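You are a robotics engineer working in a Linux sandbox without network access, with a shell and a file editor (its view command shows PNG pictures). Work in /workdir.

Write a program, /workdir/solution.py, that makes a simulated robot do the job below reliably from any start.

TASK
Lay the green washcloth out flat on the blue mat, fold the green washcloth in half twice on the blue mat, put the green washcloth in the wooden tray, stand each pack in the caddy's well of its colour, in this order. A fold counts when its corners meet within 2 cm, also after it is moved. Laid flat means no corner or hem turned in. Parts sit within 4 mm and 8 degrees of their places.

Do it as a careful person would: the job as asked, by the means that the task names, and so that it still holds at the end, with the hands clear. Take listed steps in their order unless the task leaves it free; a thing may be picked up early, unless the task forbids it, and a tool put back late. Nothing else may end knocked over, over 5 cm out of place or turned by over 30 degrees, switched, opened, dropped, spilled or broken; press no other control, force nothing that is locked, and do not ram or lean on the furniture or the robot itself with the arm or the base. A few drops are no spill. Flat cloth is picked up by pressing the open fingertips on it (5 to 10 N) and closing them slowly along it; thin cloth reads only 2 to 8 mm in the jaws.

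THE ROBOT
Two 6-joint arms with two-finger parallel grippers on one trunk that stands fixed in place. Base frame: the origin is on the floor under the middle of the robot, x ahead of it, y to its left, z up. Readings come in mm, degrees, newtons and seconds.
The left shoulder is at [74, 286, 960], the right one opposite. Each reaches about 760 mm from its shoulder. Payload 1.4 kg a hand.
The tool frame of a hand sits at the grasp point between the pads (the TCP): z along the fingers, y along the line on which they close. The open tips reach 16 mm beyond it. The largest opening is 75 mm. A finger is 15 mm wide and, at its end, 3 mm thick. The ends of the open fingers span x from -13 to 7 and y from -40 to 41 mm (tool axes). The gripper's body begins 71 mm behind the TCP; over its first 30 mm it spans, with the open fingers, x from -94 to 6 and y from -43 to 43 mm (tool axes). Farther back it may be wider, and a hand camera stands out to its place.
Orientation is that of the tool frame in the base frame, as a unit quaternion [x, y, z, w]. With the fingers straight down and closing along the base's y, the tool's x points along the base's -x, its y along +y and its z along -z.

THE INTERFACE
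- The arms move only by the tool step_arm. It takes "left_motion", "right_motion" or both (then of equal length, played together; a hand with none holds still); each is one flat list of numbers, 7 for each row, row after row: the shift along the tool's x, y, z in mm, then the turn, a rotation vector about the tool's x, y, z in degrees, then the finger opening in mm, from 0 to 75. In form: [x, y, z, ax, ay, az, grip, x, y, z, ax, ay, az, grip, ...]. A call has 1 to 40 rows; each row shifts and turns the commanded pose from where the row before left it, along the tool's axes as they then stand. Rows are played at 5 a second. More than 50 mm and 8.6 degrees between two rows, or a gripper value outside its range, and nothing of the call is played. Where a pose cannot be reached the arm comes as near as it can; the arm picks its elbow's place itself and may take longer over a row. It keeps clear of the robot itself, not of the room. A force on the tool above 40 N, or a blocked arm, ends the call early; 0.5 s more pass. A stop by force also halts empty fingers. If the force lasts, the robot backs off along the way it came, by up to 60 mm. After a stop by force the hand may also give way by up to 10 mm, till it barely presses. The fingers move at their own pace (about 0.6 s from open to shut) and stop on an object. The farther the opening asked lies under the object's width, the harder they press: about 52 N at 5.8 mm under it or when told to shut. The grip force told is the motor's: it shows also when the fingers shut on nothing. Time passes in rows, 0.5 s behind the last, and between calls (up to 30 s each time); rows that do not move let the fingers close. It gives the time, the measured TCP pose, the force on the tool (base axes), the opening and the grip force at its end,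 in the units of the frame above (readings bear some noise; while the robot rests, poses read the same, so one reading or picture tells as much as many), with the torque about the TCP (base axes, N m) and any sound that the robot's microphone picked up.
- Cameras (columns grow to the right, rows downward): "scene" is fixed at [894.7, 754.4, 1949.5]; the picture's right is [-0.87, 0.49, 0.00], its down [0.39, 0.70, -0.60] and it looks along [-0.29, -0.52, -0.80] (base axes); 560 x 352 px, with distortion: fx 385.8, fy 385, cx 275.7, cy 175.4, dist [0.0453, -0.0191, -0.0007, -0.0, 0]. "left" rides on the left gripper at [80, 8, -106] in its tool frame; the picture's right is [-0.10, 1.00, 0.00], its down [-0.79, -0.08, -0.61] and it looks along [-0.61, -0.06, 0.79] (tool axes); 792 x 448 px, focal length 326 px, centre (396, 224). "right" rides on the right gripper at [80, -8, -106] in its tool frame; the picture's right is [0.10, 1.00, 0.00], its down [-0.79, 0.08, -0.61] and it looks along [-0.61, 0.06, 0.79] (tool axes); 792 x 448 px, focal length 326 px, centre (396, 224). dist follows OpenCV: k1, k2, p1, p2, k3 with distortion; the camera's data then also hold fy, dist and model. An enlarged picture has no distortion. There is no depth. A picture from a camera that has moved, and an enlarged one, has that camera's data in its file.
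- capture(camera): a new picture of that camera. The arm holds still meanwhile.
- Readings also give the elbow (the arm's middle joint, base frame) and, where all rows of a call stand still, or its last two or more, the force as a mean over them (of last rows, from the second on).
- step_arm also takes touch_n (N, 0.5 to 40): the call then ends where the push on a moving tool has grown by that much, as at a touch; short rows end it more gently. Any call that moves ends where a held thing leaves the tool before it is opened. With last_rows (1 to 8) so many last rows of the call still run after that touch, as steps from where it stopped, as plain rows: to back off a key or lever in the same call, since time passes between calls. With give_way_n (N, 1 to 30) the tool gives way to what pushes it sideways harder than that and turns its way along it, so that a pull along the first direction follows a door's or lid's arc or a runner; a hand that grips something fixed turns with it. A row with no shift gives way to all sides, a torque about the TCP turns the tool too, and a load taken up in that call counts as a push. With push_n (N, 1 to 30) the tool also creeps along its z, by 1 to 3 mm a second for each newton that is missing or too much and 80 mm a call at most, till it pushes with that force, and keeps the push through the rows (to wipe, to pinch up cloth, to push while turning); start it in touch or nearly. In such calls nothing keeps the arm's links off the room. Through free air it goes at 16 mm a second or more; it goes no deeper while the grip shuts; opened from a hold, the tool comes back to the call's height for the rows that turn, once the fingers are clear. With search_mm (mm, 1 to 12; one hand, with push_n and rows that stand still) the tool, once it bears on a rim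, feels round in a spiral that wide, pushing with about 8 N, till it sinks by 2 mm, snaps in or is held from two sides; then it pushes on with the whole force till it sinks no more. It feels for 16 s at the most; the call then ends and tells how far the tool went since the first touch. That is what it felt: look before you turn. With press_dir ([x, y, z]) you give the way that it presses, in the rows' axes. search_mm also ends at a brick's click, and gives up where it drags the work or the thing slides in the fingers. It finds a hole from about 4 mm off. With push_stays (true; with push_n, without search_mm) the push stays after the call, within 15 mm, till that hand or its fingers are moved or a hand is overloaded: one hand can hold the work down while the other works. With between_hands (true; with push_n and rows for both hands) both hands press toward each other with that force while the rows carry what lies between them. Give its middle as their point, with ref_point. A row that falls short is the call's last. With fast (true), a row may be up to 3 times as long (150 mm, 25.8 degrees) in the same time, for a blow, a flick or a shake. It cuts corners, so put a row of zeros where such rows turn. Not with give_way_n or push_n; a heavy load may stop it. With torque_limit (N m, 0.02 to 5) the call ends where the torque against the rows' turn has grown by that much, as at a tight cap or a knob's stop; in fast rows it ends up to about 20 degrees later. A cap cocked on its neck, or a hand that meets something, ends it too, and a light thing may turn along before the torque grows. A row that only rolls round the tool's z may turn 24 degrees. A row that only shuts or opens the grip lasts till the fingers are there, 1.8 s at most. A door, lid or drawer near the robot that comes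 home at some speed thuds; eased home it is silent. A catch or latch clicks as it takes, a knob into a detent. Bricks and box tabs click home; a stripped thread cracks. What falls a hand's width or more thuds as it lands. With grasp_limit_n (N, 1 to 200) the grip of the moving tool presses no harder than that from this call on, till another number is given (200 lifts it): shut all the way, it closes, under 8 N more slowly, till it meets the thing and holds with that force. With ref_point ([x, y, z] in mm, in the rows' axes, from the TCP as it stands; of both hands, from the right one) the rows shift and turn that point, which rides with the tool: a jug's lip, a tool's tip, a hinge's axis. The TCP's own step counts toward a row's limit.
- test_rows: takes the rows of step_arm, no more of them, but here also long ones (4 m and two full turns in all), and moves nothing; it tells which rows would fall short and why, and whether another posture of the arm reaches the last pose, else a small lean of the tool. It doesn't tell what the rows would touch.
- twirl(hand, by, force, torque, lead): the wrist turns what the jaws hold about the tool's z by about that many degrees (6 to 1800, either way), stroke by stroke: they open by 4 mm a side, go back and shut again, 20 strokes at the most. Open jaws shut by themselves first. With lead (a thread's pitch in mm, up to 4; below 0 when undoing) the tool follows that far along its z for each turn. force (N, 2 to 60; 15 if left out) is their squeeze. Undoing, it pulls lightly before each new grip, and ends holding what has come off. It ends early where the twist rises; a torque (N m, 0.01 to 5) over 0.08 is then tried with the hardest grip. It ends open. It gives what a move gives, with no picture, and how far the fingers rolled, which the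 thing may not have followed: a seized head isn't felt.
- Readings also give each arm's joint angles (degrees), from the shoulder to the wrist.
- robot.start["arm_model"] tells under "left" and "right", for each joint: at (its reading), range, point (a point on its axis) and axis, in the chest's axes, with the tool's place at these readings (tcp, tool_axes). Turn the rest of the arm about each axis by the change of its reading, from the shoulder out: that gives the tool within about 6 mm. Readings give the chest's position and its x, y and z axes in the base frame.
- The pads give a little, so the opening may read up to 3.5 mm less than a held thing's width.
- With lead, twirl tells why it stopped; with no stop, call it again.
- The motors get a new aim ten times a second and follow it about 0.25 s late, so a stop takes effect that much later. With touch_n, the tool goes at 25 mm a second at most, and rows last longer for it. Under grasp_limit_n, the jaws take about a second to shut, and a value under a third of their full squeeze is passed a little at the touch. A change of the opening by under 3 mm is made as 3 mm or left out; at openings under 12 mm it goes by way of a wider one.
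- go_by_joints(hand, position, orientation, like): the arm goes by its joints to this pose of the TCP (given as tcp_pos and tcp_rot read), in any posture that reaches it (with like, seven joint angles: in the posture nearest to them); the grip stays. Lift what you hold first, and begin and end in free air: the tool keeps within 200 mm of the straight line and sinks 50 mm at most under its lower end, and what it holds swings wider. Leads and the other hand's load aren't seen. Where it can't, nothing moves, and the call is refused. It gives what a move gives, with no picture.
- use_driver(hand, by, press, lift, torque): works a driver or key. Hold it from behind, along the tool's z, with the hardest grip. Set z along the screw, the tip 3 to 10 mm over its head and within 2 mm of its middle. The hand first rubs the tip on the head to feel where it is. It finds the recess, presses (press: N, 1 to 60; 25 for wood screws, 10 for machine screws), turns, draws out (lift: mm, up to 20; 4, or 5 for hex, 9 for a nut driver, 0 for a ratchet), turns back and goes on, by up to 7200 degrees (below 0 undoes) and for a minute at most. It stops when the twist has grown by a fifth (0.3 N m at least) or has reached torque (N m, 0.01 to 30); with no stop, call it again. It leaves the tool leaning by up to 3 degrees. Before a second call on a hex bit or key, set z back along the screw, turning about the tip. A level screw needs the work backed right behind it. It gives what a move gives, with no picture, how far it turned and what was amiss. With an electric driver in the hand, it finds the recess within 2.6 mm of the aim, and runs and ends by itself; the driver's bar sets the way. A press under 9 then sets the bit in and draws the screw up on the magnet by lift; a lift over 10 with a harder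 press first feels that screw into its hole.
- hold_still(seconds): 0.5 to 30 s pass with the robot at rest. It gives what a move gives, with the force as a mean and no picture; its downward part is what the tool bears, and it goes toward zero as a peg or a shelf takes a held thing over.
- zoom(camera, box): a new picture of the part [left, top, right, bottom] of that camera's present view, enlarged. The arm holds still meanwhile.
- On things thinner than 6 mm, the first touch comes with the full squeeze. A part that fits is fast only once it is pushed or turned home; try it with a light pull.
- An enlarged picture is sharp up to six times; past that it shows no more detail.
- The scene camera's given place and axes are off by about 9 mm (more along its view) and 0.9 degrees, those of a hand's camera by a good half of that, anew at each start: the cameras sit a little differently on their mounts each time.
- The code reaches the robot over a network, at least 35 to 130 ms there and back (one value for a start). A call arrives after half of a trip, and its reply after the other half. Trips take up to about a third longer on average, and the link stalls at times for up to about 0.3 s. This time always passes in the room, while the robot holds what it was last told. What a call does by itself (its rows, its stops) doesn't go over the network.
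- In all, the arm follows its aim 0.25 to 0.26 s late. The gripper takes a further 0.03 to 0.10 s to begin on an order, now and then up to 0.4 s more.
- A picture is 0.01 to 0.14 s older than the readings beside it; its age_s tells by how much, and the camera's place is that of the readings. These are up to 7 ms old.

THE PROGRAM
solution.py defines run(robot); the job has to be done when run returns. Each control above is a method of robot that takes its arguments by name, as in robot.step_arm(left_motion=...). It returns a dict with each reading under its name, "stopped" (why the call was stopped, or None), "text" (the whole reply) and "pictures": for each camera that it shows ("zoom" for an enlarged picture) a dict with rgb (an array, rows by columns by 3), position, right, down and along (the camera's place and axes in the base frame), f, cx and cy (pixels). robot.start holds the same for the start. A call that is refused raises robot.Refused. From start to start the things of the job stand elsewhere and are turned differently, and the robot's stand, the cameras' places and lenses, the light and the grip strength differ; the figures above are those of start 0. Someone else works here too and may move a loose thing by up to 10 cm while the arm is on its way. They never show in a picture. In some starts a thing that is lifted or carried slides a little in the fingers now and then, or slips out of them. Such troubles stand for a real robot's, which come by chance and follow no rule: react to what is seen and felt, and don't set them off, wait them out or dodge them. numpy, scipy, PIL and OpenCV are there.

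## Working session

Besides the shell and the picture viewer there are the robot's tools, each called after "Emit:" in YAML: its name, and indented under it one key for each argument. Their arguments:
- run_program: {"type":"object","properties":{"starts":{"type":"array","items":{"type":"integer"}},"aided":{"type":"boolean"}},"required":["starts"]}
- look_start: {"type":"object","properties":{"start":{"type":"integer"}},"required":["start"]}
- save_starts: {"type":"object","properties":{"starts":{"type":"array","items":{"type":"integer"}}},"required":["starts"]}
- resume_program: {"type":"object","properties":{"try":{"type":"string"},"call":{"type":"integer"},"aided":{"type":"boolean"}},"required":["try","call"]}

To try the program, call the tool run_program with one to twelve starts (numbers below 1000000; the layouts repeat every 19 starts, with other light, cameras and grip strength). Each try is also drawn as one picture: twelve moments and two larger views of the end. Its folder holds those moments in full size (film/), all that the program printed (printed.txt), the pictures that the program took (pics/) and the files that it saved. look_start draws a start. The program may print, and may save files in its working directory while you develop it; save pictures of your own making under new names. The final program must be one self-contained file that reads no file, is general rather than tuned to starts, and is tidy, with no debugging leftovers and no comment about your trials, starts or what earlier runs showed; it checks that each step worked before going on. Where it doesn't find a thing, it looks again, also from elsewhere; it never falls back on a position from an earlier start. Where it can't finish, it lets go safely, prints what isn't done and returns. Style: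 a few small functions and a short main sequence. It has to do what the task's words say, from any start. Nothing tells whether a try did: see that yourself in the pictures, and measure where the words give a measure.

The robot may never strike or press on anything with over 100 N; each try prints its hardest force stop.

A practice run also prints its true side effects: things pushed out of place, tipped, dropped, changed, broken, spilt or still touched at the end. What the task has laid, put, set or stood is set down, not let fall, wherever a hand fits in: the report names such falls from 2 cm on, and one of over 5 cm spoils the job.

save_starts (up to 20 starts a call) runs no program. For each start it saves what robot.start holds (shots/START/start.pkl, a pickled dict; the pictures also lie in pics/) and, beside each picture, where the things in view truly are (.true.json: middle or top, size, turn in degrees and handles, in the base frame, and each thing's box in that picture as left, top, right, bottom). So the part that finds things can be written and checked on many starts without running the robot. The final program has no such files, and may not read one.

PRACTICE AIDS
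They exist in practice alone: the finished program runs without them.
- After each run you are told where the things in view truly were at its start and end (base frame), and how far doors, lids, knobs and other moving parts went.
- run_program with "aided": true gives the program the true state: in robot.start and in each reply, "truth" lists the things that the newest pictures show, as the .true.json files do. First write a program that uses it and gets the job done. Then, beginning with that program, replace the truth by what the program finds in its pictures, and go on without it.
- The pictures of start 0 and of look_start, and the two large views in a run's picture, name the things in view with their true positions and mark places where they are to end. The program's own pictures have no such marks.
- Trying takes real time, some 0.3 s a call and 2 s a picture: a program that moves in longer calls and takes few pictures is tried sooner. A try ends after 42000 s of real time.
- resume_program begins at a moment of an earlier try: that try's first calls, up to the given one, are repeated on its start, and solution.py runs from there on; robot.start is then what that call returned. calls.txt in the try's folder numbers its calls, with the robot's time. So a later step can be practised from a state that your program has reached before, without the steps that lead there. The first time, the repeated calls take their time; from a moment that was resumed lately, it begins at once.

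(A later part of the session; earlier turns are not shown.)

```bash
cd /workdir && ls && ls src dev runs | head -120 && wc -l src/*.py
```

```text
__pycache__
dev
pics
runs
shots
solution.py
src
start0
dev:
base0.py
build.sh
calfit.pkl
calfit.py
calmod.py
cloth_exp.py
colstat.py
draw.py
e1.py
e10.py
e11.py
e12.py
e13.py
e14.py
e15.py
e16.py
e17.py
e18.py
e19.py
e2.py
e20.py
e21.py
e22.py
e23.py
e24.py
e25.py
e26.py
e27.py
e28.py
e29.py
e3.py
e30.py
e4.py
e5.py
e6.py
e7.py
e8.py
e9.py
exp_common.py
fric.py
harness.py
kin.py
kin0.py
layouts.pkl
lib.py
m1.png
m2.png
model1.py
model2.py
model_obs.pkl
mont.py
o_drag.py
o_flap.py
o_trunk.py
queue.json
sum.sh
t_c0.py
t_c1.py
t_c2.py
t_c3.py
t_c4.py
t_c5.py
t_f1.py
t_held.py
tipstat.py
undef.py

runs:
002_start0
003_start1
003_start11
003_start16
003_start2
005_start16
006_start1
006_start16
007_start16
008_start16
009_start16
010_start16
011_start16
012_start16
013_start16
014_start16
015_start16
016_start16
017_start16
018_start16
019_start0
019_start1
019_start11
019_start12
019_start3
019_start6
019_start9
020_start0
020_start3
021_start0
021_start3
022_start1
022_start12
022_start6
022_start9
023_start9
024_start9
025_start12
025_start16
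026_start12
027_start12
028_start12
029_start12
030_start16
031_start16
032_start16
033_start16
034_start16
035_start12
036_start16
037_start0
  414 src/a_core.py
  181 src/b_calib.py
   86 src/c_room.py
   83 src/c_sight.py
  118 src/d_pinch.py
  212 src/e_clothsight.py
  341 src/f_cloth.py
  218 src/g_packsight.py
  279 src/h_packs.py
   29 src/i_main.py
 1961 total
```

```bash
cd /workdir && for r in runs/047* runs/048* runs/049* runs/050*; do echo == $r; grep "^    st" $r/log.txt | cut -c1-160; done; cat dev/e30.py
```

```text
== runs/047_start1
    st z769 w72.3 t8 D(0,5|750) C(-2,-4|744) B(4,-7|764) A(-2,6|761)
    st z768 w72.3 t9 D(0,5|750) C(-2,-4|744) B(4,-7|764) A(-2,6|761)
    st z743 w72.3 t9 D(1,6|749) C(-2,-2|744) B(1,-12|755) A(-1,8|756)
    st z741 w11.7 t9 D(1,0|767) C(-0,-1|755) B(0,-5|764) A(-0,6|772)
    st z757 w11.6 t8 D(0,1|782) C(-0,-2|771) B(0,-4|780) A(-0,6|788)
    st z918 w11.6 t8 D(1,1|945) C(-1,-2|934) B(0,-5|942) A(0,6|951)
    st z934 w10.4 t46 D(1,2|940) C(4,-0|934) B(1,-3|940) A(-6,1|944)
    st z756 w10.4 t9 D(1,3|778) C(0,-1|769) B(1,-2|776) A(-2,0|785)
    st z750 w56.3 t8 D(4,3|772) C(-3,3|751) B(1,-12|773) A(-1,6|779)
    st end D(4,2|770) C(-3,6|751) B(0,-12|773) A(-2,5|777)
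== runs/048_start1
    st z771 w72.3 t32 D(1,5|750) C(-2,-4|744) B(4,-7|764) A(-2,6|761)
    st z768 w72.3 t32 D(0,5|750) C(-2,-4|744) B(4,-7|764) A(-2,6|761)
    st z744 w72.2 t33 D(1,4|750) C(-1,-4|744) B(4,-7|764) A(-3,7|757)
    st z744 w48.5 t33 D(1,3|751) C(-2,-4|744) B(4,-4|767) A(-3,5|758)
    st z744 w7.3 t33 D(0,0|760) C(-2,-1|754) B(4,-1|774) A(-2,2|766)
    st z758 w7.3 t33 D(-0,0|774) C(-2,-1|767) B(5,-2|787) A(-2,3|780)
    st z917 w7.2 t32 D(0,-0|934) C(-2,-1|928) B(4,-1|948) A(-3,3|940)
    st z933 w6.6 t49 D(1,0|943) C(2,1|938) B(2,-1|960) A(-5,-0|952)
    st z756 w6.6 t33 D(-0,-0|771) C(-2,1|766) B(6,-1|786) A(-4,-0|782)
    st z755 w55.7 t33 D(2,-2|767) C(2,13|750) B(-0,-7|784) A(-4,-3|777)
    st end D(2,-2|767) C(2,11|750) B(-1,-7|785) A(-4,-2|778)
== runs/049_start13
    st z765 w72.1 t0 D(0,8|750) C(-3,-0|744) B(3,-5|766) A(-0,-3|761)
    st z767 w72.1 t0 D(0,8|750) C(-3,-0|744) B(3,-5|766) A(-0,-3|761)
    st z745 w72.1 t0 D(0,9|750) C(-3,0|744) B(3,-8|758) A(0,-2|754)
    st z743 w12.4 t1 D(0,8|759) C(-3,-2|758) B(2,-9|770) A(0,3|766)
    st z751 w12.2 t0 D(0,8|765) C(-3,-2|763) B(2,-9|777) A(0,3|773)
    st z917 w12.2 t0 D(-0,8|933) C(-2,-2|931) B(2,-8|945) A(0,2|940)
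    st z935 w10.5 t29 D(2,8|940) C(1,2|931) B(-2,-7|947) A(-1,-3|943)
    st z754 w10.5 t1 D(2,8|769) C(-3,1|763) B(2,-8|779) A(-1,-2|774)
    st z752 w55.6 t0 D(4,4|759) C(-5,8|750) B(1,-10|781) A(0,-2|774)
    st end D(3,3|759) C(-5,8|750) B(1,-10|782) A(1,-1|776)
== runs/050_start13
    st z767 w72.1 t32 D(0,8|750) C(-3,-0|744) B(3,-5|766) A(-0,-3|761)
    st z770 w72.1 t32 D(0,8|750) C(-3,-0|744) B(3,-5|766) A(-0,-3|761)
    st z745 w72.1 t33 D(-0,9|750) C(-3,-1|744) B(3,-5|766) A(-0,-3|761)
    st z745 w8.4 t34 D(1,2|753) C(-3,-1|749) B(2,-1|771) A(0,1|766)
    st z756 w8.1 t32 D(1,2|764) C(-3,-1|760) B(2,-1|782) A(0,1|776)
    st z921 w8.1 t32 D(1,2|933) C(-3,-1|929) B(2,-1|951) A(0,1|946)
    st z938 w7.0 t32 D(1,-0|949) C(-5,0|944) B(6,-1|972) A(-1,1|960)
    st z755 w7.0 t33 D(1,-0|764) C(-5,0|759) B(6,-1|788) A(-1,1|775)
    st z751 w56.2 t33 D(1,5|759) C(-2,3|750) B(1,-4|777) A(-0,-4|768)
    st end D(1,4|759) C(-2,4|750) B(1,-4|777) A(-0,-4|768)
watch_cloth(); trace('pinch')
def run(robot):
    j=job(); rig,more=resume(robot,'044_start*/ck_into_tray1.pkl'); limit(rig,700)
    pad=Shape.__new__(Shape); pad.__dict__.update(more['args'][0]); arm=rig.left
    lean=leaning
    globals()['leaning']=lambda a,p,h,y,least=0,most=80,roll=0: lean(a,p,h,y,max(least,j['tilt']),most,roll)
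    play=rig.play
    def logged(*a,**k):
        r=play(*a,**k)
        if arm.tip[2]<800 or arm.grip==0 and arm.width>2: layers(rig,'st z%d w%.1f t%d'%(arm.tip[2],arm.width,tilt_of(arm.pose[1])),yaw_of(arm.pose[1]))
        return r
    rig.play=logged
    into_tray(rig,pad); layers(rig,'st end',yaw_of(arm.pose[1])); rig.play=play; see_cloth(rig,FOUR_LAYERS)
```

```bash
cd /workdir && cat src/a_core.py src/c_room.py
```

```text
"""Flatten, fold and put away a washcloth, then stand six packs in the wells of their colour.

Lengths are in mm and angles in degrees. A pose is a pair (position, rotation matrix) in the base frame.
"""
import itertools

import cv2
import numpy as np
from scipy.ndimage import map_coordinates, minimum_filter1d
from scipy.optimize import least_squares
from scipy.spatial import cKDTree
from scipy.spatial.transform import Rotation

# ---------------------------------------------------------------- the robot and the things

JOINT_RANGE = np.array([[-148, 173], [-88, 118], [28, 175], [-88, 88], [2, 178], [-118, 118]], float)
UPPER_ARM, FOREARM, WRIST, HAND = 264.0, np.array([-60.0, 0, 245]), 74.0, np.array([44.0, 0, 166.3])
JOINT_LAG = np.array([0.26, 0.8, 0.7, 0.5, 0.4, 0.43])    # how far friction keeps a joint behind its aim
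JOINT_PLAY = np.array([0.07, 0.0, 0.04, 0.0, 0.05, 0.0])
# An arm's errors: joint zeros (6), base shift (3), camera shift (3), camera turn (3), base lean (2).
USUAL_ERRORS = np.array([0, 0.9, -0.3] + [0] * 13 + [-0.8])
ERROR_SPREAD = np.array([0.4, 0.6, 0.6, 3, 3, 3, 10, 7, 8, 4, 4, 5, 0.5, 0.5, 0.5, 0.3, 0.3])
TIP = np.array([0.0, 0, 16])                              # the fingers' end, in the tool frame
TABLE = 740.0
MAT_TOP, MAT_SIZE = TABLE + 1, np.array([416.0, 376.0])
UP = np.array([0, 0, 1.0])
PICTURE = np.array([792, 448])


class GiveUp(Exception):
    """A step could not be done."""


# ---------------------------------------------------------------- geometry

def turn(axis, degrees):
    c, s = np.cos(np.radians(degrees)), np.sin(np.radians(degrees))
    return np.array({'x': [[1, 0, 0], [0, c, -s], [0, s, c]],
                     'y': [[c, 0, s], [0, 1, 0], [-s, 0, c]],
                     'z': [[c, -s, 0], [s, c, 0], [0, 0, 1]]}[axis])


def facing(yaw, tilt=0.0):
    """The hand with level jaws, its fingers leaning by tilt from straight down toward the heading yaw."""
    return turn('z', yaw) @ turn('y', 180 - tilt)


def rotvec(matrix):
    return Rotation.from_matrix(matrix).as_rotvec(degrees=True)


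def rotmat(vector):
    return Rotation.from_rotvec(vector, degrees=True).as_matrix()


def norm(v):
    return np.linalg.norm(v, axis=-1)


def unit(v):
    return v / (np.linalg.norm(v, axis=-1, keepdims=True) + 1e-12)


def heading(v):
    return np.degrees(np.arctan2(v[1], v[0]))


def toward(degrees):
    return np.array([np.cos(np.radians(degrees)), np.sin(np.radians(degrees))])


def wrap(degrees, period=360):
    return (degrees + period / 2) % period - period / 2


def at(xy, z):
    return np.array([xy[0], xy[1], z], float)


def shifted(pose, shift):
    return pose[0] + shift, pose[1]


def between(a, b, part):
    return a[0] + (b[0] - a[0]) * part, a[1] @ rotmat(rotvec(a[1].T @ b[1]) * part)


def rows_between(a, b, shift, angle):
    return int(np.ceil(max(norm(b[0] - a[0]) / shift, norm(rotvec(a[1].T @ b[1])) / angle, 1) - 1e-6))


def within_range(q):
    return np.clip(q, JOINT_RANGE[:, 0] + 0.5, JOINT_RANGE[:, 1] - 0.5)


def rectangle(centre, size, yaw):
    corners = np.array([[-1, -1], [1, -1], [1, 1], [-1, 1]]) * np.asarray(size) / 2
    return np.asarray(centre)[:2] + corners @ turn('z', yaw)[:2, :2].T


# ---------------------------------------------------------------- one arm

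class Arm:
    """An arm's kinematics, with the errors that lie between its readings and where it truly is."""

    def __init__(self, name):
        self.name, self.side = name, 1 if name == 'left' else -1
        self.base = np.array([60.0, 300.0 * self.side, 960.0])
        self.errors = USUAL_ERRORS
        self.way = np.zeros(6)          # the way that each joint last turned
        self.lag, self.droop = JOINT_LAG, np.zeros(6)
        along, right = unit(np.array([-0.6095, -0.0605 * self.side, 0.7905])), [-0.0975 * self.side, 0.9952, 0]
        down = unit(np.cross(along, right))
        self.mount = np.array([80.0, 8 * self.side, -106]), np.array([np.cross(down, along), down, along]).T
        self.sightings, self.fingers, self.misses = [], [], []
        self.stopped = False
        self.joints = self.sent = self.aim = self.grip = self.width = self.force = self.lens = None

    def links(self, q):
        """Shoulder, elbow and the two wrist points, then the tool's pose."""
        R = turn('z', -self.side * q[0])
        points = [self.base + R[:, 0] * 20]
        for angle, link in zip(q[1:4], (UP * UPPER_ARM, FOREARM, UP * WRIST)):
            R = R @ turn('y', angle)
            points.append(points[-1] + R @ link)
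        R = R @ turn('x', -self.side * (q[4] - 90)) @ turn('z', -self.side * q[5])
        return points, (points[-1] + R @ HAND, R)

    def forward(self, q):
        return self.links(q)[1]

    def inverse(self, pose):
        wrist = pose[0] - pose[1] @ HAND - self.base
        azimuth = heading(wrist)
        R = turn('z', -azimuth) @ pose[1]
        pitch = heading([R[2, 2], R[0, 2]]) % 360
        R = turn('y', -pitch) @ R
        swing = heading([R[2, 2], -R[1, 2]])
        roll = heading((turn('x', -swing) @ R)[:, 0])
        span = np.array([wrist[2], norm(wrist[:2]) - 20]) - WRIST * toward(pitch)
        fore = norm(FOREARM)
        cosine = (span @ span - UPPER_ARM ** 2 - fore ** 2) / (2 * UPPER_ARM * fore)
        bend = np.degrees(np.arccos(np.clip(cosine, -1, 1)))
        shoulder = heading(span) - heading([UPPER_ARM, 0] + fore * toward(bend))
        elbow = bend + heading([FOREARM[2], -FOREARM[0]])
        return np.array([-self.side * azimuth, shoulder, elbow, pitch - shoulder - elbow,
                         90 - self.side * swing, -self.side * roll])

    def sag(self, q):
        """How far the weight of the hand bends the elbow and the wrist."""
        points, (p, R) = self.links(q)
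        out = toward(-self.side * q[0])
        hand = (p + R @ [-35, 0, -90])[:2] @ out
        elbow, wrist = points[1][:2] @ out, points[2][:2] @ out
        return np.array([0, 0, 0.002 * (hand - elbow) + 0.0025 * (wrist - elbow), 0.003 * (hand - wrist), 0, 0])

    def true_pose(self, q, way, errors):
        p, R = self.forward(q + errors[:6] + self.sag(q) - JOINT_PLAY * way)
        lean = turn('x', errors[15]) @ turn('y', errors[16])
        return self.base + errors[6:9] + lean @ (p - self.base), lean @ R

    def camera_mount(self, errors):
        return self.mount[0] + errors[9:12], rotmat(errors[12:15]) @ self.mount[1]

    def camera_pose(self, pose, errors=None):
        place, axes = self.camera_mount(self.errors if errors is None else errors)
        return pose[0] + pose[1] @ place, pose[1] @ axes

    def readings_for(self, pose):
        lean = turn('x', self.errors[15]) @ turn('y', self.errors[16])
        q = self.inverse((self.base + (pose[0] - self.base - self.errors[6:9]) @ lean, lean.T @ pose[1]))
        return q - self.errors[:6] - self.sag(q)

    def reaches(self, pose, margin=3.0):
        q = self.readings_for(pose)
        return bool(np.all((q > JOINT_RANGE[:, 0] + margin) & (q < JOINT_RANGE[:, 1] - margin)))

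    def leaned(self, pose):
        """The pose, leaned outward about the fingertips by as little as brings it within reach."""
        tip = pose[0] + pose[1] @ TIP
        axis = at(toward(self.bearing(tip) - 90), 0)
        for angle in np.arange(0, 70, 0.5):
            R = rotmat(axis * angle) @ pose[1]
            if self.reaches((tip - R @ TIP, R), 2):
                return tip - R @ TIP, R
        raise GiveUp(f'a place is out of the {self.name} hand\'s reach')

    def bearing(self, point):
        return heading(np.asarray(point)[:2] - self.base[:2])

    @property
    def pose(self):
        return self.true_pose(self.joints, self.way, self.errors)

    @property
    def tip(self):
        p, R = self.pose
        return p + R @ TIP

    def read(self, reply):
        read = np.array(reply[self.name + '_tcp_pos']), Rotation.from_quat(reply[self.name + '_tcp_rot']).as_matrix()
        told = np.delete(np.array(reply[self.name + '_joint angles'], float), 2)
        self.joints = least_squares(lambda q: np.r_[self.forward(q)[0] - read[0], (q - told) * 2], told).x
        self.width, self.force = reply[self.name + '_gripper_width'], np.array(reply[self.name + '_force'])

    def forget_command(self):
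        self.sent, self.aim = self.joints.copy(), self.pose

    def row_to(self, q):
        (p0, R0), (p1, R1) = self.forward(self.sent), self.forward(q)
        self.sent = q
        return [*(R0.T @ (p1 - p0)), *rotvec(R0.T @ R1), self.grip]


# ---------------------------------------------------------------- pictures

class View:
    """A picture together with the pose of its camera."""

    def __init__(self, picture, pose=None):
        self.rgb = np.ascontiguousarray(picture['rgb'])
        self.hsv = cv2.cvtColor(cv2.GaussianBlur(self.rgb, (0, 0), 0.8), cv2.COLOR_RGB2HSV)
        self.focal = np.array([picture['f'], picture.get('fy', picture['f'])])
        self.centre = np.array([picture['cx'], picture['cy']]) - 0.5
        self.place, self.axes = pose or (np.array(picture['position']),
                                         np.array([picture['right'], picture['down'], picture['along']]).T)

    def rays(self, pixels):
        """Directions in the camera's own axes."""
        flat = (np.asarray(pixels, float) - self.centre) / self.focal
        return np.concatenate([flat, np.ones(flat.shape[:-1] + (1,))], -1)

    def on_level(self, pixels, z):
        rays = self.rays(pixels) @ self.axes.T
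        return self.place + rays * ((z - self.place[2]) / np.minimum(rays[..., 2:], -1e-3))

    def pixels(self, points):
        local = (np.asarray(points, float) - self.place) @ self.axes
        return local[..., :2] / np.maximum(local[..., 2:], 1e-3) * self.focal + self.centre

    def inside(self, pixels, margin=0):
        return np.all((pixels >= margin) & (pixels <= np.array(self.rgb.shape[1::-1]) - 1 - margin), -1)

    def coloured(self, hue, spread, saturation, value=35):
        off = np.abs(wrap(self.hsv[..., 0].astype(float) - hue, 180))
        return (off <= spread) & (self.hsv[..., 1] >= saturation) & (self.hsv[..., 2] >= value)


def sample(image, pixels):
    return map_coordinates(image.astype(np.float32), [pixels[..., 1], pixels[..., 0]], order=1, mode='nearest')


def morph(mask, operation, size):
    disc = cv2.getStructuringElement(cv2.MORPH_ELLIPSE, (size, size))
    return cv2.morphologyEx(mask.astype(np.uint8), operation, disc) > 0


def outlines(mask, least_area):
    """The outer contours of a mask's blobs, the largest first."""
    found, _ = cv2.findContours(mask.astype(np.uint8), cv2.RETR_EXTERNAL, cv2.CHAIN_APPROX_NONE)
    return [c[:, 0].astype(float) for c in sorted(found, key=cv2.contourArea, reverse=True)
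            if cv2.contourArea(c) >= least_area]


def sharpen_outline(outline, image, reach=4.0):
    """Move each point of an outline to where the image falls most steeply outward; also gives the normals."""
    along = unit(np.roll(outline, -4, 0) - np.roll(outline, 4, 0))
    normals = np.c_[-along[:, 1], along[:, 0]]
    steps = np.arange(-reach, reach + 0.1, 0.25)
    fall = -np.gradient(sample(image, outline[:, None] + normals[:, None] * steps[:, None]), axis=1)
    weight = np.clip(fall - 0.5 * fall.max(1, keepdims=True), 0, None) + 1e-9
    return outline + normals * ((weight @ steps) / weight.sum(1))[:, None], normals


# ---------------------------------------------------------------- moving

class Rig:
    """Both arms, moved in true poses."""

    def __init__(self, robot):
        self.robot = robot
        self.left, self.right = self.arms = Arm('left'), Arm('right')
        for arm in self.arms:
            arm.read(robot.start)
            arm.forget_command()
            arm.grip = min(75.0, arm.width)
            arm.lens = {key: robot.start['pictures'][arm.name][key] for key in ('f', 'cx', 'cy')}
        self.mat = None     # x, y and yaw
        self.wall = self.tray = None

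    def other(self, arm):
        return self.right if arm is self.left else self.left

    def play(self, rows, **options):
        """Play rows; tells whether all of them ran as given."""
        for first in range(0, len(next(iter(rows.values()))), 40):
            motions = {arm.name + '_motion': [float(x) for row in part[first:first + 40] for x in row]
                       for arm, part in rows.items()}
            self.reply = self.robot.step_arm(**motions, **options)
            for arm in self.arms:
                arm.read(self.reply)
            astray = [arm for arm in rows if first + 40 >= len(rows[arm])
                      and np.abs(arm.sent - arm.joints).max() > 6 and not options]
            if self.reply['stopped'] or 'short' in self.reply['text'] or astray:
                for arm in rows:
                    arm.forget_command()
                    arm.stopped = True
                return False
        return True

    def follow(self, paths, rest=0, grip=None, **options):
        """Play one row for each set of joint readings, aiming ahead of each joint by its friction.

        Given a grip, the jaws go evenly to that opening on the way.
        """
        goals = {}
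        for arm, path in paths.items():
            goals[arm], last = [], arm.readings_for(arm.aim)
            for q in map(within_range, path):
                arm.way = np.clip(arm.way + (q - last) / 0.1, -1, 1)
                goals[arm].append(within_range(q + arm.droop + (arm.lag + JOINT_PLAY) * arm.way))
                last = q
            goals[arm] += ([goals[arm][-1]] + [within_range(last + arm.droop + JOINT_PLAY * arm.way)] * rest)[:rest]
            arm.aim = arm.true_pose(last, 0, arm.errors)
        rows = {arm: [] for arm in paths}
        for done, step in enumerate(zip(*goals.values())):
            parts = max(rows_between(arm.forward(arm.sent), arm.forward(q), 46, 8) for arm, q in zip(goals, step))
            for arm, q in zip(goals, step):
                if grip is not None:
                    arm.grip = grip + (arm.grip - grip) * (1 - 1 / max(1, len(paths[arm]) - done))
                rows[arm] += [arm.row_to(q) for q in np.linspace(arm.sent, q, parts + (parts > 1) + 1)[1:]]
        return self.play(rows, **options)

    def move(self, routes, step=25.0, rest=0, **options):
        """Take hands along straight lines through their lists of poses, in step with each other."""
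        paths = {arm: [] for arm in routes}
        last = {arm: arm.aim for arm in routes}
        for poses in zip(*routes.values()):
            goal = dict(zip(routes, poses))
            count = max(rows_between(last[arm], goal[arm], step, 5.5) for arm in routes)
            for arm in routes:
                paths[arm] += [arm.readings_for(arm.leaned(between(last[arm], goal[arm], (k + 1) / count)))
                               for k in range(count)]
            last = goal
        return self.follow(paths, rest, **options)

    def swing(self, goals, step=36.0, rest=2):
        """Take hands to poses by turning their joints evenly, without dipping on the way."""
        for arm in goals:
            self.renew_command(arm)
            arm.lag, arm.droop = JOINT_LAG, np.zeros(6)
        ends = {arm: (arm.readings_for(arm.aim), arm.readings_for(arm.leaned(pose))) for arm, pose in goals.items()}
        count = 1
        for arm, (a, b) in ends.items():
            poses = [arm.forward(q) for q in np.linspace(a, b, 11)]
            for (p0, R0), (p1, R1) in zip(poses, poses[1:]):
                count = max(count, 10 * norm(p1 - p0) / step, 10 * norm(rotvec(R0.T @ R1)) / 5.5)
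        paths = {}
        for arm, (a, b) in ends.items():
            path = np.linspace(a, b, int(np.ceil(count)) + 1)
            poses = [arm.true_pose(q, 0, arm.errors) for q in path]
            floors = np.linspace(poses[0][0][2], poses[-1][0][2], len(poses))
            paths[arm] = [q if pose[0][2] > floor - 1 else arm.readings_for(arm.leaned((at(pose[0], floor), pose[1])))
                          for q, pose, floor in zip(path, poses, floors)][1:]
        return self.follow(paths, rest)

    def renew_command(self, arm):
        """After a stop the robot's own commanded pose is unknown: set it anew."""
        if arm.stopped:
            p, R = arm.forward(arm.sent)
            try:
                arm.read(self.robot.go_by_joints(hand=arm.name, position=p.tolist(),
                                                 orientation=Rotation.from_matrix(R).as_quat().tolist()))
                arm.stopped = False
            except self.robot.Refused:
                pass

    def settle(self, arms, within=1.5, tries=4):
        """Nudge the joints until the fingertips are where they were aimed, learning their friction and load."""
        for _ in range(tries):
            off = [arm for arm in arms if norm(arm.tip - arm.aim[0] - arm.aim[1] @ TIP) > within]
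            if not off:
                return True
            rows = {}
            for arm in off:
                miss = np.clip(arm.readings_for(arm.aim) + JOINT_PLAY * arm.way - arm.joints, -0.8, 0.8)
                arm.droop = np.clip(arm.droop + 0.45 * miss * arm.way ** 2, -1, 1)
                arm.lag = np.clip(arm.lag + 0.45 * miss * arm.way, 0.3 * JOINT_LAG, 1.8 * JOINT_LAG)
                push = np.clip(miss / 0.12, -1, 1) ** 3
                arm.way = np.where(np.abs(push) > 0.5, np.sign(miss), arm.way)
                goal = arm.readings_for(arm.aim) + arm.droop + JOINT_PLAY * arm.way
                rows[arm] = [arm.row_to(within_range(q)) for q in [goal + arm.lag * push] * 3 + [goal]]
            self.play(rows)
        return False

    def set_grip(self, arms, width, rows=1, **options):
        """Bring the jaws to an opening, evenly over so many rows."""
        steps = {arm: np.linspace(arm.grip, width, rows + 1)[1:] for arm in arms}
        for arm in arms:
            arm.grip = width
        sway = 0.6 * (-1) ** np.arange(rows + rows % 2)     # rows that do not move would each wait for the fingers
        return self.play({arm: [[x, 0, 0, 0, 0, 0, w] for x, w in zip([*sway, 0], [*steps[arm], width, width])]
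                          for arm in arms}, **options)

    def look(self, arm, box=None):
        if box is None:
            picture = self.robot.capture(camera=arm.name)['pictures'][arm.name]
        else:
            picture = self.robot.zoom(camera=arm.name, box=[int(x) for x in box])['pictures']['zoom']
        view = View(picture, arm.camera_pose(arm.pose))
        view.arm, view.joints, view.way, view.width = arm, arm.joints.copy(), arm.way.copy(), arm.width
        return view


# ---------------------------------------------------------------- keeping clear

class Block:
    """An upright box with rounded edges that stands on the table; a cylinder has no size, only a radius."""

    def __init__(self, centre, top, size=(0, 0), yaw=0.0, radius=0.0):
        self.centre, self.top, self.radius = np.array(centre[:2], float), top, radius
        self.size, self.yaw = np.array(size, float), yaw

    def distance(self, points):
        out = np.abs((points[..., :2] - self.centre) @ turn('z', self.yaw)[:2, :2]) - self.size / 2
        side = norm(np.maximum(out, 0)) + np.minimum(out.max(-1), 0) - self.radius
        above = points[..., 2] - self.top
        return np.where((side > 0) & (above > 0), np.hypot(side, above), np.maximum(side, above))


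TRUNK = [Block((-338, 0), 855, (1000, 1200)), Block((60, 300), 1026, radius=64), Block((60, -300), 1026, radius=64)]


def box_points(xs, ys, zs, step=14):
    axes = [np.linspace(a, b, int(np.ceil(abs(b - a) / step)) + 1) for a, b in (xs, ys, zs)]
    return np.array(list(itertools.product(*axes)))


def hand_shape(width, shapes={}):
    """Points of the fingers and of the rest of the hand, in the tool frame."""
    half = int(np.ceil(width / 2))
    if half not in shapes:
        finger = np.concatenate([box_points((back, 7), (half, half + thick), (z, z), 9) for z, back, thick in
                                 ((16, -7, 3), (5, -12, 4), (-8, -17, 7), (-22, -23, 11), (-36, -32, 15), (-50, -42, 19))])
        wide = max(45, half + 24)
        body = np.concatenate([box_points((-94, 7), (-wide, wide), (-62, -62)), box_points((-94, 7), (-wide, wide), (-90, -90), 25),
                               box_points((-78, -10), (-34, 34), (-200, -115), 34), box_points((-10, 76), (0, 0), (-122, -122)),
                               box_points((72, 102), (-22, 22), (-130, -98), 16)])
        shapes[half] = np.concatenate([finger, finger * [1, -1, 1]]), body
    return shapes[half]


def hand_points(pose, width):
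    return [pose[0] + part @ pose[1].T for part in hand_shape(width)]


def clearance(pose, width, blocks):
    """The least distance from a hand to the blocks, and from all but its fingers to the table; none near the trunk."""
    fingers, body = hand_points(pose, width)
    points = np.concatenate([fingers, body])
    needed = np.where((points - pose[0]) @ pose[1][:, 0] > 10, 6, 23)      # the camera may come closer
    if any((block.distance(points) < needed).any() for block in TRUNK):
        return -100.0
    return min([body[:, 2].min() - TABLE] + [block.distance(points).min() for block in blocks])


def tip_pose(point, z, R):
    """The pose that has the fingertips over a point, their lowest corner at the height z."""
    return at(point, z + 6.5 * abs(R[2, 0])) - R @ TIP, R


def leaning(arm, point, heights, yaw, least=0, most=80, roll=0):
    """The most upright hand of this heading and roll that reaches the point at all the heights; None if none does."""
    away = 1 if abs(wrap(yaw - arm.bearing(point))) <= 90 else -1
    for tilt in range(least, most + 1, 3):
        R = turn('z', yaw) @ turn('x', roll) @ facing(0, away * tilt)
        if all(arm.reaches(tip_pose(point, z, R)) for z in heights):
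            return R
    return None


def tilt_of(R):
    return np.degrees(np.arccos(np.clip(-R[2, 2], -1, 1)))


def yaw_of(R):
    return heading(R[:, 1]) - 90


def hand_poses(arm, point, heights, yaw, blocks, width, slack=60, period=360):
    """Hand orientations that work at a point, as (cost, R): the nearer the heading and the more upright, the cheaper."""
    found = []
    for flip, off in itertools.product(range(0, 360, period), range(-slack, slack + 1, 15)):
        R = leaning(arm, point, heights, yaw + flip + off)
        if R is not None and all(clearance(tip_pose(point, z, R), width, blocks) > 9 for z in heights):
            roll = abs(wrap(yaw_of(R) - arm.bearing(point)))
            found.append((abs(off) + 0.6 * tilt_of(R) + 0.3 * max(0, roll - 60), R))
    return sorted(found, key=lambda item: item[0])
```

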